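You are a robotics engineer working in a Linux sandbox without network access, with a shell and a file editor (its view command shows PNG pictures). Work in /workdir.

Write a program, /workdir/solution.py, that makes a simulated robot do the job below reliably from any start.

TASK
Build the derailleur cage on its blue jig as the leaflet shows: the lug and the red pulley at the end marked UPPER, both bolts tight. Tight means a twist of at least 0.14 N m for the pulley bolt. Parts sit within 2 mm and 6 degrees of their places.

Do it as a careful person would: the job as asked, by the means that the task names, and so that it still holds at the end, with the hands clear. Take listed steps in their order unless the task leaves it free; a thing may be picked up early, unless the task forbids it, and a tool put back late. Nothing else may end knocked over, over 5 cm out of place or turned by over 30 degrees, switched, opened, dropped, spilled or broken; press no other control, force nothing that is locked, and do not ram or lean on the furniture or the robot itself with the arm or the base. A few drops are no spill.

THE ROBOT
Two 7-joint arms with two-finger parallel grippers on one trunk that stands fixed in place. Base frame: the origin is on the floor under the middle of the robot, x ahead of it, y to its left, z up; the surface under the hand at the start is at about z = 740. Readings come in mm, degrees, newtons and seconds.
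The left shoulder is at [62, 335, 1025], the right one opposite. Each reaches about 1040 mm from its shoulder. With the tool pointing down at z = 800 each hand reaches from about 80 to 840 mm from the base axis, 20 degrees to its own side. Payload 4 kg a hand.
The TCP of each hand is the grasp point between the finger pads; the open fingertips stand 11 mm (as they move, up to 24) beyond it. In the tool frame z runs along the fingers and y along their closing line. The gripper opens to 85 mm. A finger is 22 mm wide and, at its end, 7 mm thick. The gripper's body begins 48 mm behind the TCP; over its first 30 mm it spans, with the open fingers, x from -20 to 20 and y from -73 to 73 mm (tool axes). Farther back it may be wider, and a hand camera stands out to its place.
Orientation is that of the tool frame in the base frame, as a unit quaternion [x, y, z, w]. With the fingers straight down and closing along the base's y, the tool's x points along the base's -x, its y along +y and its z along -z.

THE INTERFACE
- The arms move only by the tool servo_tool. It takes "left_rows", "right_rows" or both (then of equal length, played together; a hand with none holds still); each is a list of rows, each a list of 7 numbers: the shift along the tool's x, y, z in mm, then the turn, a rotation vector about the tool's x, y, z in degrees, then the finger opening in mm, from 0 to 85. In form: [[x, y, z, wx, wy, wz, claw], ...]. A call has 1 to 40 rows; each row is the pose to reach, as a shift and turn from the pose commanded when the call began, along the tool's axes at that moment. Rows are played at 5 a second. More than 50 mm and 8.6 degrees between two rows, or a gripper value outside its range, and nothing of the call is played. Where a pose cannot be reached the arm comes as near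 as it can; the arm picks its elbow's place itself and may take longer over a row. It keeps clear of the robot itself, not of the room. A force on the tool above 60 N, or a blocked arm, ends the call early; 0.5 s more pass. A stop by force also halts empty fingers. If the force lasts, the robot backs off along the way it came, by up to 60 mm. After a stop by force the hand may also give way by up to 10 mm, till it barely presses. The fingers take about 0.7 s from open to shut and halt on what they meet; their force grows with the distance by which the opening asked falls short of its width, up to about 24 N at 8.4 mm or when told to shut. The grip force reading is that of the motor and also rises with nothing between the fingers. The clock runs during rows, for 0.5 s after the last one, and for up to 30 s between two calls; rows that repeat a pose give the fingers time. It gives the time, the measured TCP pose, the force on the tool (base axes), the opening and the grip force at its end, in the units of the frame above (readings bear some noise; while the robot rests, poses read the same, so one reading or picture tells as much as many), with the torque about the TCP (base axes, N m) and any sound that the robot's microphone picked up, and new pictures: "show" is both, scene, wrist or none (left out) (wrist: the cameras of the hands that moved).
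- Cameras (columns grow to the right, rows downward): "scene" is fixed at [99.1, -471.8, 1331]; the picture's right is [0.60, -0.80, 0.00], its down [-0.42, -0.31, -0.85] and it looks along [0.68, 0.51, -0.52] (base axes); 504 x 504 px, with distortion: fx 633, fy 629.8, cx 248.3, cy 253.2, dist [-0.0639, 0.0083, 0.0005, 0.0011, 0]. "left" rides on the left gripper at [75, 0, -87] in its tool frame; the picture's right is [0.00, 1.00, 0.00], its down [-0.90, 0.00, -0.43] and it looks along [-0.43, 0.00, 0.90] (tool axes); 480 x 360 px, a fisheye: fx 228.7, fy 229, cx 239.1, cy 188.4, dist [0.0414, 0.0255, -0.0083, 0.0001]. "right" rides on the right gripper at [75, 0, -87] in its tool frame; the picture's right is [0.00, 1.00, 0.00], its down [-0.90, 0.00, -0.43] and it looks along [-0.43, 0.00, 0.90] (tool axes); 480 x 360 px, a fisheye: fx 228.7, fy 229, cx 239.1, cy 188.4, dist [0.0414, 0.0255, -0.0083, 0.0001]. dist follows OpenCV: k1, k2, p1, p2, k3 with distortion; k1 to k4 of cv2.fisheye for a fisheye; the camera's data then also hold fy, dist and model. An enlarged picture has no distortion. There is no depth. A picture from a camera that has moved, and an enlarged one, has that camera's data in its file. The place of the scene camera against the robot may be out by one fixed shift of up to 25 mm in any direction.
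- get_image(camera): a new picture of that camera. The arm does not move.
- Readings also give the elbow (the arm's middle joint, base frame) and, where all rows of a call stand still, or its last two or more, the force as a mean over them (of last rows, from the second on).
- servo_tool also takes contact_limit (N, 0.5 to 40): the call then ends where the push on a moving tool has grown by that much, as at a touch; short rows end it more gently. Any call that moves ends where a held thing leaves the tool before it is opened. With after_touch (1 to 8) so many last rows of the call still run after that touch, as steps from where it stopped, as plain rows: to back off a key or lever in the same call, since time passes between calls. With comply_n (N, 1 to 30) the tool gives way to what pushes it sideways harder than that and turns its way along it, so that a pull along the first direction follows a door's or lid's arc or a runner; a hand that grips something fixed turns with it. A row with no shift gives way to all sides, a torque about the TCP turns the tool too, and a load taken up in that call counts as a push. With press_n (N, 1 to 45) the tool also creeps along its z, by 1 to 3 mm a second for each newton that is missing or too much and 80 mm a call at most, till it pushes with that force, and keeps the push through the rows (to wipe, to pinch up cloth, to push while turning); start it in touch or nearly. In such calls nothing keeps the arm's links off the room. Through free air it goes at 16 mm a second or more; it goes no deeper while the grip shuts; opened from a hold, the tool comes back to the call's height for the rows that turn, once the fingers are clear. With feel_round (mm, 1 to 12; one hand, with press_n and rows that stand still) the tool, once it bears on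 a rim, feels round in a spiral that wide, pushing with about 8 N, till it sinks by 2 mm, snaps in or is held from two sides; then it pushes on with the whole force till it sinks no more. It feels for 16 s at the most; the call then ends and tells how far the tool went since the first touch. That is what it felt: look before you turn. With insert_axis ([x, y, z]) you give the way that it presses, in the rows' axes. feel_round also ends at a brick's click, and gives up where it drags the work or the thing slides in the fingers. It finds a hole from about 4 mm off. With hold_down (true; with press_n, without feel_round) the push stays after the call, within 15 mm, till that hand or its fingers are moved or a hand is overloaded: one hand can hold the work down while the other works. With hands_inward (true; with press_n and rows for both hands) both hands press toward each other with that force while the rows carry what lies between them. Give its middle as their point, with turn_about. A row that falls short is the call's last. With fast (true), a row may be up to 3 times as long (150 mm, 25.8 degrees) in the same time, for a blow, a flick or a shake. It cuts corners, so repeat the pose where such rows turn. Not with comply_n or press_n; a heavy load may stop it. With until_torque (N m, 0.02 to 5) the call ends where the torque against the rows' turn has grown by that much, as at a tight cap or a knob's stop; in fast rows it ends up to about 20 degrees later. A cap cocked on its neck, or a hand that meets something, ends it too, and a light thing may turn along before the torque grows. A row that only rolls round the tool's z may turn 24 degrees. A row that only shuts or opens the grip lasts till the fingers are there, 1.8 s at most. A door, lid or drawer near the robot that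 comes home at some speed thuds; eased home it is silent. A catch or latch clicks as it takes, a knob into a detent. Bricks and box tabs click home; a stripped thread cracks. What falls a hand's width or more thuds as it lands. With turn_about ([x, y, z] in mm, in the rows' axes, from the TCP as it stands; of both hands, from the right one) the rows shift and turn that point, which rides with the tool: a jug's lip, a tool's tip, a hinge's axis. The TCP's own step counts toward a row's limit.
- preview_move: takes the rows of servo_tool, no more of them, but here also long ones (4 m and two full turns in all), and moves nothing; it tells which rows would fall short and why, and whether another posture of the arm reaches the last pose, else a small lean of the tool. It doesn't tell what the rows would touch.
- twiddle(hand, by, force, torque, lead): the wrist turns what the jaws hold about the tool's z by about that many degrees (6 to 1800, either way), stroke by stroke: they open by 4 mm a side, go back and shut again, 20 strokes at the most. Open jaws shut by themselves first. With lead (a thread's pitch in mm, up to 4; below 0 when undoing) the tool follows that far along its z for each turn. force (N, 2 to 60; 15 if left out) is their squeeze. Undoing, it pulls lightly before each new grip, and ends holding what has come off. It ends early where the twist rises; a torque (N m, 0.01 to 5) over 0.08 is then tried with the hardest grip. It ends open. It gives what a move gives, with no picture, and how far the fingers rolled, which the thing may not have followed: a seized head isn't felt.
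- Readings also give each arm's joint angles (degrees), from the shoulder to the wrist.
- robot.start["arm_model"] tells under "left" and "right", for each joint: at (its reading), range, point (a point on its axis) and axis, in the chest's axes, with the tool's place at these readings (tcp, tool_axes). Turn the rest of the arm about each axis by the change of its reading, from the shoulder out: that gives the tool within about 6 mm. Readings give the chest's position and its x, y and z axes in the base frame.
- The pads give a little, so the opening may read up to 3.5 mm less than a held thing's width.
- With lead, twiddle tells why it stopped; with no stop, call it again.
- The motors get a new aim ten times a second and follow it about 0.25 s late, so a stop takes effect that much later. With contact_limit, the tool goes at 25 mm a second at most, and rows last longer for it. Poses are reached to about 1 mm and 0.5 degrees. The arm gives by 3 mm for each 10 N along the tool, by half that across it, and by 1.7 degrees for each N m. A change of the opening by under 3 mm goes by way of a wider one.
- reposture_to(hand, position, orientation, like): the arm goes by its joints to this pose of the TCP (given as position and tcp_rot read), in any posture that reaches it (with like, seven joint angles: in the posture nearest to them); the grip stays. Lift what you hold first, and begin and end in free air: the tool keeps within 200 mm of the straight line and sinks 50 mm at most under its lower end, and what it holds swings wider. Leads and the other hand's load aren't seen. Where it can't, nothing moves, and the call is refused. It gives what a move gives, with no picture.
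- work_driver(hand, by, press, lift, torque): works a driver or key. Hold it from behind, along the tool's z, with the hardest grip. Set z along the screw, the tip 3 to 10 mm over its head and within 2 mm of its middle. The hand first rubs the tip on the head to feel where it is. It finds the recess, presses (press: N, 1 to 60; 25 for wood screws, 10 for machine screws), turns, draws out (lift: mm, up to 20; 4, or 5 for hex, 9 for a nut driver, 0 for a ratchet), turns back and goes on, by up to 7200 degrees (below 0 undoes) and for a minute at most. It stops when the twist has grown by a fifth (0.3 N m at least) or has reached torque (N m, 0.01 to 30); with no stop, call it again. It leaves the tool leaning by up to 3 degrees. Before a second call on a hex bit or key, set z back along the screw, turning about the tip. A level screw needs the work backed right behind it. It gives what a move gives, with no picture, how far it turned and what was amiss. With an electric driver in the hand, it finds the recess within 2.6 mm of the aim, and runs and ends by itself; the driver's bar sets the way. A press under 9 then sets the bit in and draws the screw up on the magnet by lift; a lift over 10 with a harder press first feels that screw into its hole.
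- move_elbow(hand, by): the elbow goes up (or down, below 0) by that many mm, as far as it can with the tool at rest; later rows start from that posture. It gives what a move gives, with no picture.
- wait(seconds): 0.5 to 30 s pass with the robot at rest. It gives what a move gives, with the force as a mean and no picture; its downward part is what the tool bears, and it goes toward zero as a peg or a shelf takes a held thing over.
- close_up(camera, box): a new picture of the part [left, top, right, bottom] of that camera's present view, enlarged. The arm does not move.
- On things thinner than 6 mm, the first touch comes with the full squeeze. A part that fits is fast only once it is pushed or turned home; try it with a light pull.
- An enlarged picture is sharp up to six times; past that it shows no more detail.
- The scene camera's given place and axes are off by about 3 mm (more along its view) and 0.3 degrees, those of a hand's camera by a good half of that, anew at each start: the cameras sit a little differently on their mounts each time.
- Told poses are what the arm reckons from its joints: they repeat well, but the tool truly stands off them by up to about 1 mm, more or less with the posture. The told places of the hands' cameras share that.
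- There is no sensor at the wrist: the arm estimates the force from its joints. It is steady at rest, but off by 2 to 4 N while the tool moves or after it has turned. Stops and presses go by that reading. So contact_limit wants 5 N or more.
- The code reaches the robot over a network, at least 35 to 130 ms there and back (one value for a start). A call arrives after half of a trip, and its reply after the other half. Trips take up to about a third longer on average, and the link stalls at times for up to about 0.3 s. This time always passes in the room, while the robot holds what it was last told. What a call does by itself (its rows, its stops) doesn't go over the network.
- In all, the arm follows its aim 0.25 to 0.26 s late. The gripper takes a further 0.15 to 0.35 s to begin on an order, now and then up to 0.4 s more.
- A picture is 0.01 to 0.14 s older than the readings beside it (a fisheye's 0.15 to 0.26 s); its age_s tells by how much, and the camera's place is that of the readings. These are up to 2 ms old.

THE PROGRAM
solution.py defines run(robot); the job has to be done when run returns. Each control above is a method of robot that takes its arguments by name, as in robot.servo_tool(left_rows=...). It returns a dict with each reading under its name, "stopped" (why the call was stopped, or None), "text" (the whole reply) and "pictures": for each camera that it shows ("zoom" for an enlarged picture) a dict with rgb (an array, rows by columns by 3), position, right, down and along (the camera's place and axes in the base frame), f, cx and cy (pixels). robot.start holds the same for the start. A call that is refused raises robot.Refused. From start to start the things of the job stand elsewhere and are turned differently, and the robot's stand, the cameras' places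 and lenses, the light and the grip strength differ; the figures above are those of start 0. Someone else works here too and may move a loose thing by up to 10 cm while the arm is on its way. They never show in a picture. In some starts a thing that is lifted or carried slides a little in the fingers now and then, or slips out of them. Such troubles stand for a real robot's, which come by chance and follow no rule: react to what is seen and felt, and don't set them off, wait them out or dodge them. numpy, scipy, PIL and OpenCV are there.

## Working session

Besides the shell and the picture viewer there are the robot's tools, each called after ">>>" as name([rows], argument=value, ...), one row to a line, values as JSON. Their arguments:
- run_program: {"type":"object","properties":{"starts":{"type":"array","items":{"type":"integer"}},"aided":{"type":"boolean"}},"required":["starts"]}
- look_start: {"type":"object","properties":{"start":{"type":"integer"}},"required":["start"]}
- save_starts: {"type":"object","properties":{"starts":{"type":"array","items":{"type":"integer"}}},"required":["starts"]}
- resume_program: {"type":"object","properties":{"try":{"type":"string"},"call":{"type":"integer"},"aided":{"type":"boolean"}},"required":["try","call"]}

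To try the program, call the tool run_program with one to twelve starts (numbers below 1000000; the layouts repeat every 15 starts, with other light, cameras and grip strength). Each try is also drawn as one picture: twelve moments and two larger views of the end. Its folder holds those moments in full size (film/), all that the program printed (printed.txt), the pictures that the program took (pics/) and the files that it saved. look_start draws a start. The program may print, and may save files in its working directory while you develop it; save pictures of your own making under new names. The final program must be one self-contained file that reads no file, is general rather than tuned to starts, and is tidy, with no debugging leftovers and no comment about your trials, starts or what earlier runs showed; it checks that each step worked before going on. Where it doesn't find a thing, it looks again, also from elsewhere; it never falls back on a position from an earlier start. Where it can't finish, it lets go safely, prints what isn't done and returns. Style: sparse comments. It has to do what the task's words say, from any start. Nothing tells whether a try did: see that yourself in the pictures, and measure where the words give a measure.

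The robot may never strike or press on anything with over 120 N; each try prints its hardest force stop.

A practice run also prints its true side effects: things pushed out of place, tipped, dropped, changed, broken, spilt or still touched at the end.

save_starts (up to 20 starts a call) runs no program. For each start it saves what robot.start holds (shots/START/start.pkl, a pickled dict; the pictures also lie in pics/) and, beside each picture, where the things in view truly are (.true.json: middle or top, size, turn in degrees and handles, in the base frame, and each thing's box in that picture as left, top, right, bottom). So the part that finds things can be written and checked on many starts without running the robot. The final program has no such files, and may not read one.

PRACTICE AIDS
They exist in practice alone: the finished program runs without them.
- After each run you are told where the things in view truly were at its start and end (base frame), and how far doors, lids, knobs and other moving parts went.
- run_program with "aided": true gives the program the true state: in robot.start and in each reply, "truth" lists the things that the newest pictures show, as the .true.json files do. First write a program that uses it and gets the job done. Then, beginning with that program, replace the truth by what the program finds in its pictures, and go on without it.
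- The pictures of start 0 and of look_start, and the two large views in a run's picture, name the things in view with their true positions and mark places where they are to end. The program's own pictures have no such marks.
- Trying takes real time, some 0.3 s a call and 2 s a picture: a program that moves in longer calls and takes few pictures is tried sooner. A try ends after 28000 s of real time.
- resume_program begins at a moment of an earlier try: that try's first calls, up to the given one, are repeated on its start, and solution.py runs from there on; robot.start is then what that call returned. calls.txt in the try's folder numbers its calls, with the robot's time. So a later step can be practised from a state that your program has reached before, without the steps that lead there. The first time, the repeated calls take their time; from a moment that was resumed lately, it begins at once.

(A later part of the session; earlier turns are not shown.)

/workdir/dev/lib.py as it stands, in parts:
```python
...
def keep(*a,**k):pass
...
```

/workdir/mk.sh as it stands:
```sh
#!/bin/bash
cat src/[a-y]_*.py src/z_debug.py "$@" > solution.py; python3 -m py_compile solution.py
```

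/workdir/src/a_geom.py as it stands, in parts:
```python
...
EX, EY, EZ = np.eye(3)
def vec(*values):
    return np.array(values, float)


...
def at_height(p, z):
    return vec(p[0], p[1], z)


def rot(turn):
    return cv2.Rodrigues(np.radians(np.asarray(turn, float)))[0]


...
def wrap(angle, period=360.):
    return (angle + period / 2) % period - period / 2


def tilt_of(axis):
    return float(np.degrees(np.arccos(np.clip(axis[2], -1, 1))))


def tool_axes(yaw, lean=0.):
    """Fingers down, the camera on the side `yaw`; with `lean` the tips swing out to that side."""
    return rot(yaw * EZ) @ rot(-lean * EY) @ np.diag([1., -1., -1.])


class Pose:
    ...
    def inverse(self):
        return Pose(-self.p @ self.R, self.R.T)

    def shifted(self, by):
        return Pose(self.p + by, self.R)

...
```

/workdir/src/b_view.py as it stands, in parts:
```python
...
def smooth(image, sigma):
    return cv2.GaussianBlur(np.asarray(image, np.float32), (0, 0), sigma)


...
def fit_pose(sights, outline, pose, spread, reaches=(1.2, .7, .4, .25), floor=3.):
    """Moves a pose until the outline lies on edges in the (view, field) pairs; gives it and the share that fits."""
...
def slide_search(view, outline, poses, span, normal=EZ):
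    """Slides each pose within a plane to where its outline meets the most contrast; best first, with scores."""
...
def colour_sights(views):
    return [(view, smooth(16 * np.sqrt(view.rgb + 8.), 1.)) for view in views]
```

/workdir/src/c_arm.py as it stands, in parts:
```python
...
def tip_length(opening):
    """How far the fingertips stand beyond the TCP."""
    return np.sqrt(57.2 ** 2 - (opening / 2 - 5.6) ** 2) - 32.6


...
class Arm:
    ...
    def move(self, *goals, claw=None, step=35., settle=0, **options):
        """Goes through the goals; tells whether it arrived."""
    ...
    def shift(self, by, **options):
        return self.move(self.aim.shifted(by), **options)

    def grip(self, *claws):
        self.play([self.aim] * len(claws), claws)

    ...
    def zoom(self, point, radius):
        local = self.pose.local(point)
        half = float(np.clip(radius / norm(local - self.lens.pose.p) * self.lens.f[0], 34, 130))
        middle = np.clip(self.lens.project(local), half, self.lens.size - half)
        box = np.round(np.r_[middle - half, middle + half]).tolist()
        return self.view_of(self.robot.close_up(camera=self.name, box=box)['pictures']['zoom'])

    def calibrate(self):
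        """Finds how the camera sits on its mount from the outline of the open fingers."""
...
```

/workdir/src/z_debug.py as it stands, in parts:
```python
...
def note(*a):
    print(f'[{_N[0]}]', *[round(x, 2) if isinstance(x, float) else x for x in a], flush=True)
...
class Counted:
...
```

View /workdir/pics/a.png

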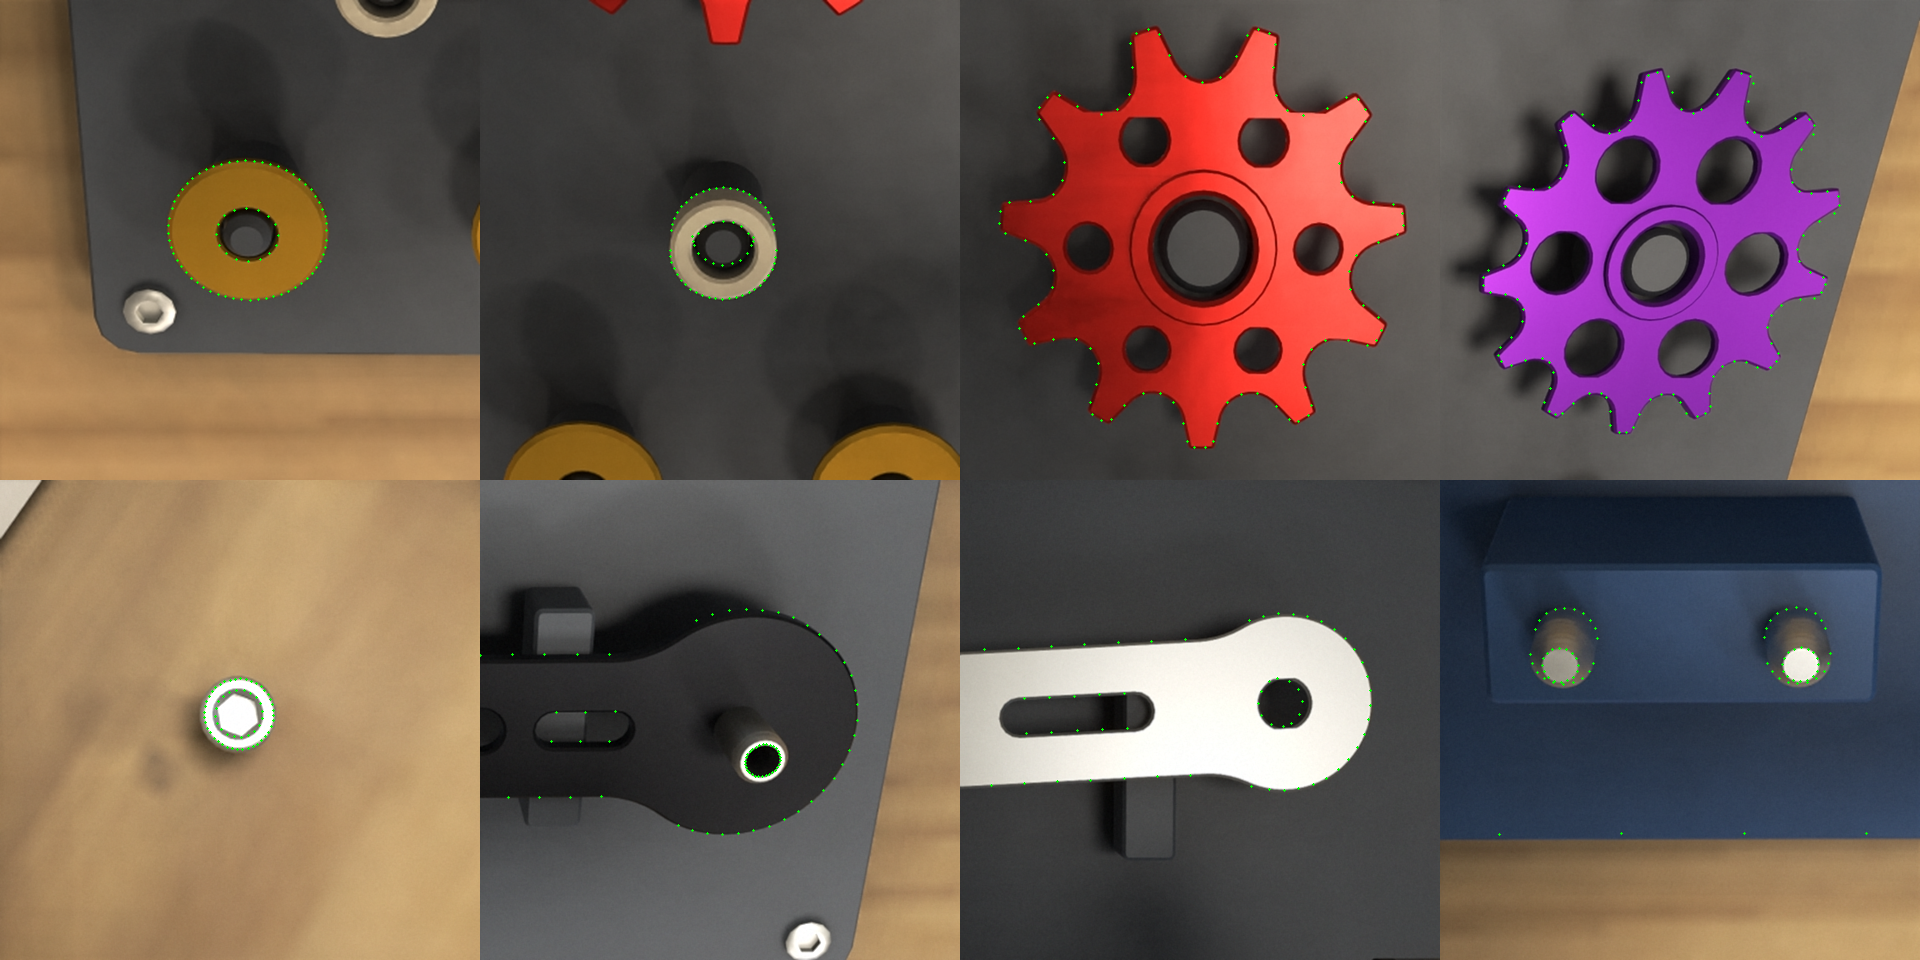

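```bash
cd /workdir; cat > dev/e3lib.py <<'E'
def grasp_pose(kind, c, yaw, lean, under):
    s,co=np.sin(np.radians(abs(lean))),np.cos(np.radians(lean))
    d=min(11,max(3.5,(under+.5)/max(s,1e-3)))
    local=vec((d-11)*np.sign(lean),0,tip_length(kind.width-1)-(kind.half+under-d*s)/co)
    R=tool_axes(yaw,lean)
    return Pose(c-R@local,R)
def shots(A,kind,pose):
    if kind.is_plate: return [A.zoom(pose([s*38,0,3]),30) for s in (-1,1)]
    return [A.zoom(pose.p,kind.reach+6)]
def measure(A,kind,pose,tag,sp=(5,5,.3,.1,.1,3),span=4):
    vs=shots(A,kind,pose)
    p=slide_search(vs[0],kind.outline,[pose],span)[0][1]
    p,sh=fit_pose(colour_sights(vs),kind.outline,p,sp)
    keep(tag,kind=kind.name,views=vs,guess=pose,fit=p);note(tag,kind.name,p.p,'d',p.p-pose.p,p.yaw,tilt_of(p.axis),sh)
    return p,vs[0].hand
def pick(A,kind,guess,yaw,lean,under):
    g=grasp_pose(kind,guess.p,yaw,lean,under)
    A.move(Pose(at_height(A.aim.p,max(A.aim.p[2],850)),A.aim.R),Pose(at_height(g.p,850),g.R),g.shifted(25*EZ),claw=kind.width+10,settle=1)
    p,_=measure(A,kind,guess,'pre')
    g=grasp_pose(kind,p.p,yaw+(wrap(p.yaw-guess.yaw) if kind.is_plate else 0),lean,under)
    A.move(g.shifted(12*EZ),g,step=5,contact_limit=8)
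    A.grip(0,0);note('gripped',A.opening,A.force,A.pose.p-g.p)
    held=A.pose.inverse()@p;held.p[1]=0
    A.shift(25*EZ,step=8,settle=1)
    q,h=measure(A,kind,A.pose@held,'lifted',(5,5,.3,.5,.5,3))
    note('held',held.p,(h.inverse()@q).p,A.opening)
    return h.inverse()@q
def posts(A,base):
    vs=[A.zoom(base([s*POST_X,0,POST_TOP]),12) for s in (-1,1)]
    p=slide_search(vs[0],post_mouths,[base],2.5)[0][1]
    p,sh=fit_pose([(v,smooth(v.rgb.mean(2),.8)) for v in vs],post_mouths,p,(3,3,3,.01,.01,2))
    keep('posts',views=vs,fit=p);note('posts',p.p,p.yaw,sh)
    return p
def lower(A,kind,held,seat,R,entry,clear):
    def at(h):return Pose(seat.p+h*EZ-R@held.p,R)
    A.move(at(entry+20),at(entry+3),settle=1,step=20)
    q,h=measure(A,kind,A.pose@held,'hover',(5,5,.3,.5,.5,3));held=h.inverse()@q
    if kind.is_plate:R=seat.R@held.R.T
    A.move(at(entry+1.5),at(clear),step=1.5,contact_limit=8,pressing=True)
    note('lowered',A.pose(held.p)-seat.p,A.force,A.opening)
    measure(A,kind,A.pose@held,'down',(5,5,.3,.5,.5,3))
    A.grip(kind.width+6,kind.width+6)
    A.shift(30*EZ,step=10,settle=1)
    return measure(A,kind,Pose(seat.p,(A.pose@held).R),'after',(3,3,3,.5,.5,3))[0]
def place(A,kind,held,base,side,z,entry,clear,yaw=0,lean=0):
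    R=tool_axes(yaw,lean);seat=base([side*POST_X,0,z])
    look=Pose(base([side*POST_X,0,POST_TOP])-R@vec(40,0,60),R)
    A.move(Pose(at_height(A.aim.p,look.p[2]),A.aim.R),look,settle=2,step=25)
    base=posts(A,base)
    lower(A,kind,held,Pose(base([side*POST_X,0,z]),base.R),R,entry,clear)
    return base
def truth(robot):
    robot.get_image(camera='scene')
    for t in robot.truth:
        if abs(t['centre'][1]-130)<70 and t['name']!='leaflet':note('T',t['name'],t['centre'],t['yaw'],t['tilt'],t['foot_top_z'])
E
cat > dev/e3.py <<'E'
def run(robot):
    robot=Counted(robot)
    L=Arm(robot,'left');R=Arm(robot,'right')
    L.calibrate();R.calibrate()
    R.move(Pose([480,-380,1000],tool_axes(0)))
    L.move(Pose([560,280,950],tool_axes(-90)))
    Z=lambda p,y=0:Pose(p,rot(y*EZ))
    held=pick(L,OUTER,Z([598,310,761.5],90),-90,0,6)
    jig=Z([638,130,740],90)
    L.move(Pose(at_height(L.aim.p,840),L.aim.R),Pose([590,170,840],tool_axes(-90)),settle=2)
    vs=[L.zoom(jig([x,0,34]),22) for x in (0,-46,46)]
    jig,sh=fit_pose(colour_sights(vs),jig_outline,slide_search(vs[0],jig_outline,[jig],3)[0][1],(3,3,1,.01,.01,1));note('jig',jig.p,jig.yaw,sh);keep('jig',views=vs,fit=jig)
    seat=jig.shifted((JIG_SEAT+1.5)*EZ)
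    base=lower(L,OUTER,held,seat,seat.R@held.R.T,7.5,0)
    base=Z(base.p,base.yaw)
    for side,y in ((1,2),(-1,-36)):
        base=place(L,SHIELD,pick(L,SHIELD,Z([576,y,760.8]),0 if y>0 else -60,0,3),base,side,2.3,11,3.6)
    for side,y in ((1,-15),(-1,-95)):
        base=place(L,BUSH,pick(L,BUSH,Z([610,y,762.5]),0,0,1.5),base,side,5.6,9.4,2)
    base=place(L,RED,pick(L,RED,Z([658,-15,762.5],180),8.2,0,5),base,1,5.6,9.4,.5,8.2)
    base=place(L,PURPLE,pick(L,PURPLE,Z([658,-93,762.5],180),-62.3,15,7),base,-1,5.6,9.4,.5,-30,15)
    for side,y in ((1,-74),(-1,-112)):
        base=place(L,SHIELD,pick(L,SHIELD,Z([576,y,760.8]),-60,0,1.5),base,side,8.9,4.4,.8)
    truth(robot)
    held=pick(L,INNER,Z([698,314,761.5],93),-87,0,3.5)
    L.move(Pose(at_height(L.aim.p,850),L.aim.R),Pose([580,170,850],tool_axes(-90)),settle=2)
    base=posts(L,base);seat=base.shifted(11.2*EZ)
    lower(L,INNER,held,seat,seat.R@held.R.T,2.8,-.3)
    truth(robot)
    held=pick(L,BOLT,Z([740,66,752]),-40,15,1)
    place(L,BOLT,held,base,1,POST_TOP+12-5,5,0,-20,15)
    truth(robot)
E
./mk.sh dev/e3lib.py dev/e3.py
```

```text
(no output)
```

>>> run_program(starts=[10], aided=true)

```text
start 10: the program ran to its end; ended at 208 s after 197 calls; force stops 0; side effects: none; picture: runs/008_start10/film.png
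truly, at the start (base frame, mm): outer cage plate middle [601.0, 314.0, 767.0], turned -90.0 degrees; inner cage plate middle [698.0, 314.0, 761.0], turned -87.0 degrees; upper pulley middle [658.0, -15.0, 762.0], turned -90.0 degrees; pulley bush middle [610.0, -15.0, 762.0], turned -90.0 degrees; dust shield middle [576.0, 2.0, 761.0], turned -90.0 degrees; dust shield middle [576.0, -74.0, 761.0], turned -90.0 degrees; lower pulley middle [658.0, -93.0, 762.0], turned -90.0 degrees; pulley bush middle [610.0, -95.0, 762.0], turned -90.0 degrees; dust shield middle [576.0, -36.0, 761.0], turned -90.0 degrees; dust shield middle [576.0, -112.0, 761.0], turned -89.0 degrees; pulley bolt middle [740.0, 66.0, 747.0], turned -81.0 degrees; pulley bolt middle [759.0, -34.0, 747.0], turned -26.0 degrees; nineteen tooth sprocket middle [578.0, -256.0, 788.0], turned 90.0 degrees; hex driver middle [718.0, -103.0, 815.0], turned -90.0 degrees; seventeen tooth sprocket middle [633.0, -256.0, 784.0], turned 90.0 degrees; twenty-five tooth sprocket middle [687.0, -257.0, 801.0], turned 90.0 degrees
truly, at the end (base frame, mm): outer cage plate middle [641.0, 135.0, 781.0], turned -91.0 degrees; inner cage plate middle [638.0, 131.0, 787.0], turned -91.0 degrees; upper pulley middle [639.0, 176.0, 781.0], turned -90.0 degrees; pulley bush middle [639.0, 176.0, 781.0], turned -91.0 degrees; dust shield middle [639.0, 176.0, 778.0], turned -91.0 degrees; dust shield middle [639.0, 177.0, 785.0], turned -31.0 degrees; lower pulley middle [637.0, 84.0, 780.0], turned -58.0 degrees; dust shield middle [634.0, 100.0, 778.0], turned -39.0 degrees; dust shield middle [637.0, 84.0, 785.0], turned -32.0 degrees; pulley bolt middle [639.0, 176.0, 792.0], turned -60.0 degrees; pulley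 bolt middle [759.0, -34.0, 747.0], turned -26.0 degrees; fifteen tooth sprocket middle [578.0, -372.0, 780.0], turned 90.0 degrees; leaflet middle [886.0, 219.0, 873.0], turned -96.0 degrees; twenty-one tooth sprocket middle [633.0, -372.0, 793.0], turned 90.0 degrees; nineteen tooth sprocket middle [578.0, -256.0, 788.0], turned 90.0 degrees; twenty-three tooth sprocket middle [688.0, -372.0, 797.0], turned 90.0 degrees
778.0] -38.0 0 [777.0, 779.0]
[158] T dust shield [638.0, 84.0, 784.0] -31.0 8 [781.0, 787.0]
[161] pre inner plate [697.45 313.73 761.38] d [-0.55 -0.27 -0.12] 92.84 0.02 0.86
[163] gripped 19.9 [2.1 0.7 1.4] [-0.35 -0.13  0.15]
[166] lifted inner plate [696.93 313.72 786.81] d [-0.57  0.    0.13] 92.49 0.06 0.82
[166] held [-0.12  0.   19.62] [ 0.05 -0.07 19.45] 19.9
[169] posts [638.46 130.3  775.54] 89.53 1.0
[172] hover inner plate [638.05 130.42 793.04] d [-0.3  -0.36  0.1 ] 89.56 0.12 0.9
[173] lowered [-0.22 -0.24  0.58] [0.  0.8 2.9] 19.9
[175] down inner plate [638.08 130.37 787.37] d [-0.17  0.31  0.05] 89.48 0.16 0.85
[179] after inner plate [638.1  130.63 786.96] d [-0.37  0.33  0.22] 89.5 0.19 0.9
[180] T outer cage plate [641.0, 135.0, 781.0] -91.0 0 [774.0, 788.0]
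[180] T inner cage plate [638.0, 131.0, 787.0] -91.0 0 [786.0, 789.0]
[180] T upper pulley [639.0, 176.0, 781.0] -90.0 0 [779.0, 784.0]
[180] T dust shield [639.0, 176.0, 778.0] -91.0 0 [777.0, 779.0]
[180] T dust shield [638.0, 177.0, 785.0] -30.0 0 [784.0, 786.0]
[180] T lower pulley [638.0, 84.0, 780.0] -57.0 7 [774.0, 787.0]
[180] T dust shield [635.0, 100.0, 778.0] -38.0 0 [777.0, 779.0]
[180] T dust shield [638.0, 84.0, 785.0] -32.0 1 [783.0, 786.0]
[182] pre bolt [740.18  66.5  752.05] d [0.18 0.5  0.05] -0.11 0.0 0.84
[184] gripped 8.0 [-2.3  0.6 -0.8] [ 0.13 -0.02  0.28]
[186] lifted bolt [740.53  67.04 777.07] d [0.21 0.1  0.11] -0.05 0.09 0.58
[186] held [-5.4   0.   22.21] [-4.91  0.06 22.39] 8.0
[189] posts [639.17 130.67 776.36] 89.52 1.0
[191] hover bolt [640.66 176.2  803.6 ] d [ 0.73 -0.36 -0.01] 19.71 0.29 0.48
[192] lowered [ 0.77 -0.1   3.34] [-0.5 -1.   4.2] 8.0
[193] down bolt [640.22 176.66 799.23] d [-0.11  0.09  0.03] 19.67 0.54 0.5
[196] after bolt [640.93 175.83 798.69] d [ 1.37 -0.83  2.83] 19.74 0.2 0.67
[197] T outer cage plate [641.0, 135.0, 781.0] -91.0 0 [774.0, 788.0]
[197] T inner cage plate [638.0, 131.0, 787.0] -91.0 0 [786.0, 789.0]
[197] T upper pulley [639.0, 176.0, 781.0] -90.0 0 [779.0, 784.0]
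[197] T pulley bush [639.0, 176.0, 781.0] -91.0 0 [779.0, 784.0]
[197] T dust shield [639.0, 176.0, 778.0] -91.0 0 [777.0, 779.0]
[197] T dust shield [639.0, 177.0, 785.0] -31.0 0 [784.0, 786.0]
[197] T lower pulley [637.0, 84.0, 780.0] -58.0 7 [774.0, 787.0]
[197] T dust shield [634.0, 100.0, 778.0] -39.0 0 [777.0, 779.0]
[197] T dust shield [637.0, 84.0, 785.0] -32.0 1 [783.0, 786.0]
[197] T pulley bolt [639.0, 176.0, 792.0] -60.0 0 [784.0, 799.0]
```

```bash
cd /workdir && ls . src dev runs && cat mk.sh && cat src/a_geom.py src/b_view.py
```

```text
.:
__pycache__
dev
mk.sh
mont.py
pics
runs
shots
solution.py
src
start0

dev:
base0.py
e1.py
e2.py
e3.py
e3lib.py
fingerfit.py
g1.py
g2.py
g3.py
lib.py
top.py

runs:
002_start10
003_start10
004_start10
005_start10
006_start0
006_start10
006_start3
006_start5
006_start7
006_start8
007_start10
008_start10

src:
a_geom.py
b_view.py
c_arm.py
d_parts.py
z_debug.py
#!/bin/bash
cat src/[a-y]_*.py src/z_debug.py "$@" > solution.py; python3 -m py_compile solution.py
"""Builds the derailleur cage on its jig. Lengths are in mm, angles in degrees."""
import cv2
import numpy as np
from scipy.ndimage import map_coordinates
from scipy.spatial.transform import Rotation

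EX, EY, EZ = np.eye(3)


def vec(*values):
    return np.array(values, float)


def unit(v):
    v = np.asarray(v, float)
    return v / np.maximum(np.linalg.norm(v, axis=-1, keepdims=True), 1e-12)


def norm(v):
    return float(np.linalg.norm(v))


def gap(a, b):
    return norm(np.asarray(a)[:2] - np.asarray(b)[:2])


def at_height(p, z):
    return vec(p[0], p[1], z)


def rot(turn):
    return cv2.Rodrigues(np.radians(np.asarray(turn, float)))[0]


def turn_of(R):
    return Rotation.from_matrix(R).as_rotvec(degrees=True)


def heading(v):
    return float(np.degrees(np.arctan2(v[1], v[0])))


def level(yaw):
    return vec(np.cos(np.radians(yaw)), np.sin(np.radians(yaw)), 0)


def wrap(angle, period=360.):
    return (angle + period / 2) % period - period / 2


def tilt_of(axis):
    return float(np.degrees(np.arccos(np.clip(axis[2], -1, 1))))


def tool_axes(yaw, lean=0.):
    """Fingers down, the camera on the side `yaw`; with `lean` the tips swing out to that side."""
    return rot(yaw * EZ) @ rot(-lean * EY) @ np.diag([1., -1., -1.])


class Pose:
    def __init__(self, p=(0, 0, 0), R=np.eye(3)):
        self.p, self.R = np.array(p, float), np.array(R, float)

    def __matmul__(self, other):
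        return Pose(self(other.p), self.R @ other.R)

    def __call__(self, points):
        return np.asarray(points, float) @ self.R.T + self.p

    def local(self, points):
        return (np.asarray(points, float) - self.p) @ self.R

    def inverse(self):
        return Pose(-self.p @ self.R, self.R.T)

    def shifted(self, by):
        return Pose(self.p + by, self.R)

    def nudged(self, step):
        return Pose(self.p + step[:3], rot(step[3:6]) @ self.R)

    @property
    def yaw(self):
        return heading(self.R[:, 0])

    @property
    def axis(self):
        return self.R[:, 2]


# ---------------------------------------------------------------- pictures and edge fitting

class View:
    """A picture with its lens and the pose of its camera."""

    def __init__(self, picture, pose=None, hand=None, opening=0.):
        self.hand, self.opening = hand, opening
        self.rgb = np.asarray(picture['rgb'])
        self.pose = pose or told_pose(picture)
        self.f = vec(picture['f'], picture.get('fy', picture['f']))
        self.centre = vec(picture['cx'], picture['cy'])
        self.dist = picture.get('dist')
        self.fisheye = picture.get('model') == 'fisheye'
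        self.size = vec(self.rgb.shape[1], self.rgb.shape[0])

    def _bend(self, angle):
        k = self.dist
        return 1 + angle ** 2 * (k[0] + angle ** 2 * (k[1] + angle ** 2 * (k[2] + angle ** 2 * k[3])))

    def project(self, points):
        v = self.pose.local(points)
        if self.fisheye:
            r = np.maximum(np.linalg.norm(v[..., :2], axis=-1, keepdims=True), 1e-9)
            angle = np.minimum(np.arctan2(r, v[..., 2:]), 1.6)
            return v[..., :2] / r * angle * self._bend(angle) * self.f + self.centre
        xy = v[..., :2] / np.maximum(v[..., 2:], 1e-3)
        if self.dist is not None:
            r2 = np.minimum((xy ** 2).sum(-1, keepdims=True), 2)
            xy = xy * (1 + r2 * (self.dist[0] + r2 * self.dist[1]))
        return xy * self.f + self.centre

    def rays(self, pixels):
        xy = seen = (np.asarray(pixels, float) - self.centre) / self.f
        if self.fisheye:
            angle = r = np.maximum(np.linalg.norm(seen, axis=-1, keepdims=True), 1e-9)
            for _ in range(8):
                angle = r / self._bend(angle)
            xy = seen / r * np.tan(np.minimum(angle, 1.5))
        elif self.dist is not None:
            for _ in range(5):
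                r2 = (xy ** 2).sum(-1, keepdims=True)
                xy = seen / (1 + r2 * (self.dist[0] + r2 * self.dist[1]))
        return unit(np.concatenate([xy, np.ones_like(xy[..., :1])], -1)) @ self.pose.R.T

    def on_plane(self, pixels, z):
        rays = self.rays(pixels)
        return self.pose.p + rays * (z - self.pose.p[2]) / np.minimum(rays[..., 2:], -1e-3)

    def inside(self, pixels, margin=0):
        return np.all((pixels >= margin) & (pixels <= self.size - 1 - margin), axis=-1)

    def shows(self, points):
        """Which points the camera's own gripper leaves in sight."""
        points = np.asarray(points, float)
        clear = np.ones(points.shape[:-1], bool)
        if self.hand is not None:
            eye = self.hand.local(self.pose.p)
            way = self.hand.local(points) - eye + 1e-9
            for low, high in gripper_boxes(self.opening):
                a, b = (low - eye) / way, (high - eye) / way
                enter, leave = np.minimum(a, b).max(-1), np.maximum(a, b).min(-1)
                clear &= (enter > leave) | (enter > 1) | (leave < 0)
        return clear

    def scale(self, point):
        """Pixels per mm at a point."""
        return self.f[0] / self.pose.local(point)[2]


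def told_pose(picture):
    axes = np.array([picture['right'], picture['down'], picture['along']], float).T
    return Pose(picture['position'], Rotation.from_matrix(axes).as_matrix())


def sample(image, pixels):
    flat = np.asarray(pixels, np.float32).reshape(-1, pixels.shape[-2], 2)
    values = cv2.remap(image, flat, None, cv2.INTER_LINEAR, borderMode=cv2.BORDER_REPLICATE)
    return values.reshape(pixels.shape[:-1] + image.shape[2:])


def smooth(image, sigma):
    return cv2.GaussianBlur(np.asarray(image, np.float32), (0, 0), sigma)


def line(a, b, count, outward):
    """Edges are rows of a point, a tangent and the direction out of the thing."""
    a, b = vec(*a), vec(*b)
    points = a + (b - a) * np.linspace(0, 1, count)[:, None]
    return np.hstack([points, np.tile(unit(b - a), (count, 1)), np.tile(outward, (count, 1))])


def arc(centre, radius, count, start=0., end=None, hole=False, u=EX, v=EY):
    angles = np.linspace(start, start + 360, count, endpoint=False) if end is None else np.linspace(start, end, count)
    cos, sin = np.cos(np.radians(angles))[:, None], np.sin(np.radians(angles))[:, None]
    radial = cos * u + sin * v
    return np.hstack([vec(*centre) + radius * radial, cos * v - sin * u, -radial if hole else radial])


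def placed(edges, pose):
    return np.hstack([pose(edges[:, :3]), edges[:, 3:6] @ pose.R.T, edges[:, 6:] @ pose.R.T])


def edge_pixels(view, edges):
    pixels = view.project(edges[:, :3])
    along = unit(view.project(edges[:, :3] + .05 * edges[:, 3:6]) - pixels)
    across = np.c_[-along[:, 1], along[:, 0]]
    outward = (across * (view.project(edges[:, :3] + .05 * edges[:, 6:]) - pixels)).sum(1)
    return pixels, across * np.where(outward < 0, -1, 1)[:, None]


def find_edges(field, pixels, across, reach):
    """The strongest step near each pixel: a fall outward in a one-channel field, any change in a colour one."""
    steps = np.linspace(-reach, reach, 2 * int(max(reach * 2, 6)) + 1)
    probes = pixels[:, None] + steps[None, :, None] * across[:, None]
    change = sample(field, probes - across[:, None]) - sample(field, probes + across[:, None])
    if change.ndim == 3:
        change = np.linalg.norm(change, axis=2)
    left, mid, right = change[:, :-2], change[:, 1:-1], change[:, 2:]
    peaks = np.where((mid >= left) & (mid >= right), mid, 0)
    best = (peaks * (1 - .5 * (steps[1:-1] / reach) ** 2)).argmax(1)
    left, mid, right, strength = (a[np.arange(len(best)), best] for a in (left, mid, right, peaks))
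    between = np.clip(.5 * (right - left) / np.maximum(2 * mid - left - right, 1e-6), -.5, .5)
    return steps[best + 1] + between * (steps[1] - steps[0]), strength


def fit_pose(sights, outline, pose, spread, reaches=(1.2, .7, .4, .25), floor=3.):
    """Moves a pose until the outline lies on edges in the (view, field) pairs; gives it and the share that fits."""
    start, total, share = pose, np.zeros(6), 0.
    stiffness = np.diag(1 / np.maximum(np.asarray(spread, float), 1e-4) ** 2)
    for reach in reaches:
        slopes, offsets, found = [], [], []
        for view, field in sights:
            edges = placed(outline(pose.local(view.pose.p)), pose)
            pixels, across = edge_pixels(view, edges)
            keep = view.inside(pixels, 4) & view.shows(edges[:, :3])
            if not keep.any():
                continue
            points, pixels, across = edges[keep, :3], pixels[keep], across[keep]
            scale = view.scale(points.mean(0))
            offset, strength = find_edges(field, pixels, across, max(reach * scale, 2.))
            moves = [*np.eye(3), *(np.radians(np.cross(e, points - pose.p)) for e in np.eye(3))]
            slopes.append(np.stack([((view.project(points + .1 * m) - pixels) * across).sum(1) * 10 for m in moves], 1))
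            offsets.append(offset)
            found.append(strength > floor)
        if not slopes:
            return pose, 0.
        slopes, offsets, found = np.vstack(slopes), np.concatenate(offsets), np.concatenate(found)
        step, width = np.zeros(6), max(reach * scale, 2.)
        for width in (width, width / 2, max(width / 4, 1.), max(width / 4, 1.)):
            weight = found / (1 + ((offsets - slopes @ step) / width) ** 2) ** 2 * min(1., 30 / len(found))
            step = np.linalg.solve(slopes.T * weight @ slopes + stiffness,
                                   slopes.T * weight @ offsets - stiffness @ total)
        total = total + step
        pose = start.nudged(total)
        share = float(np.mean(found & (abs(offsets - slopes @ step) < 1.3))) * min(1., len(found) / 12)
    return pose, share


def slide_search(view, outline, poses, span, normal=EZ):
    """Slides each pose within a plane to where its outline meets the most contrast; best first, with scores."""
    scale = view.scale(poses[0].p)
    pitch = max(span * scale / 14, 2.)
    field = smooth(np.sqrt(view.rgb + 8.), .6 * pitch)
    ticks = np.arange(-span * scale, span * scale + pitch / 2, pitch)
    shifts = np.stack(np.meshgrid(ticks, ticks), -1).reshape(-1, 1, 2)
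    results = []
    for pose in poses:
        edges = placed(outline(pose.local(view.pose.p)), pose)
        pixels, across = edge_pixels(view, edges)
        keep = view.inside(pixels) & view.shows(edges[:, :3])
        if keep.sum() < 8:
            continue
        probes, across = pixels[keep] + shifts, pitch * across[keep]
        contrast = np.linalg.norm(sample(field, probes - across) - sample(field, probes + across), axis=2)
        scores = np.sqrt(contrast).mean(1)
        ray = view.rays(view.project(pose.p) + shifts[scores.argmax(), 0])
        point = view.pose.p + ray * ((pose.p - view.pose.p) @ normal) / (ray @ normal)
        results.append((float(scores.max()), Pose(point, pose.R)))
    return sorted(results, key=lambda result: -result[0])


def colour_sights(views):
    return [(view, smooth(16 * np.sqrt(view.rgb + 8.), 1.)) for view in views]
```

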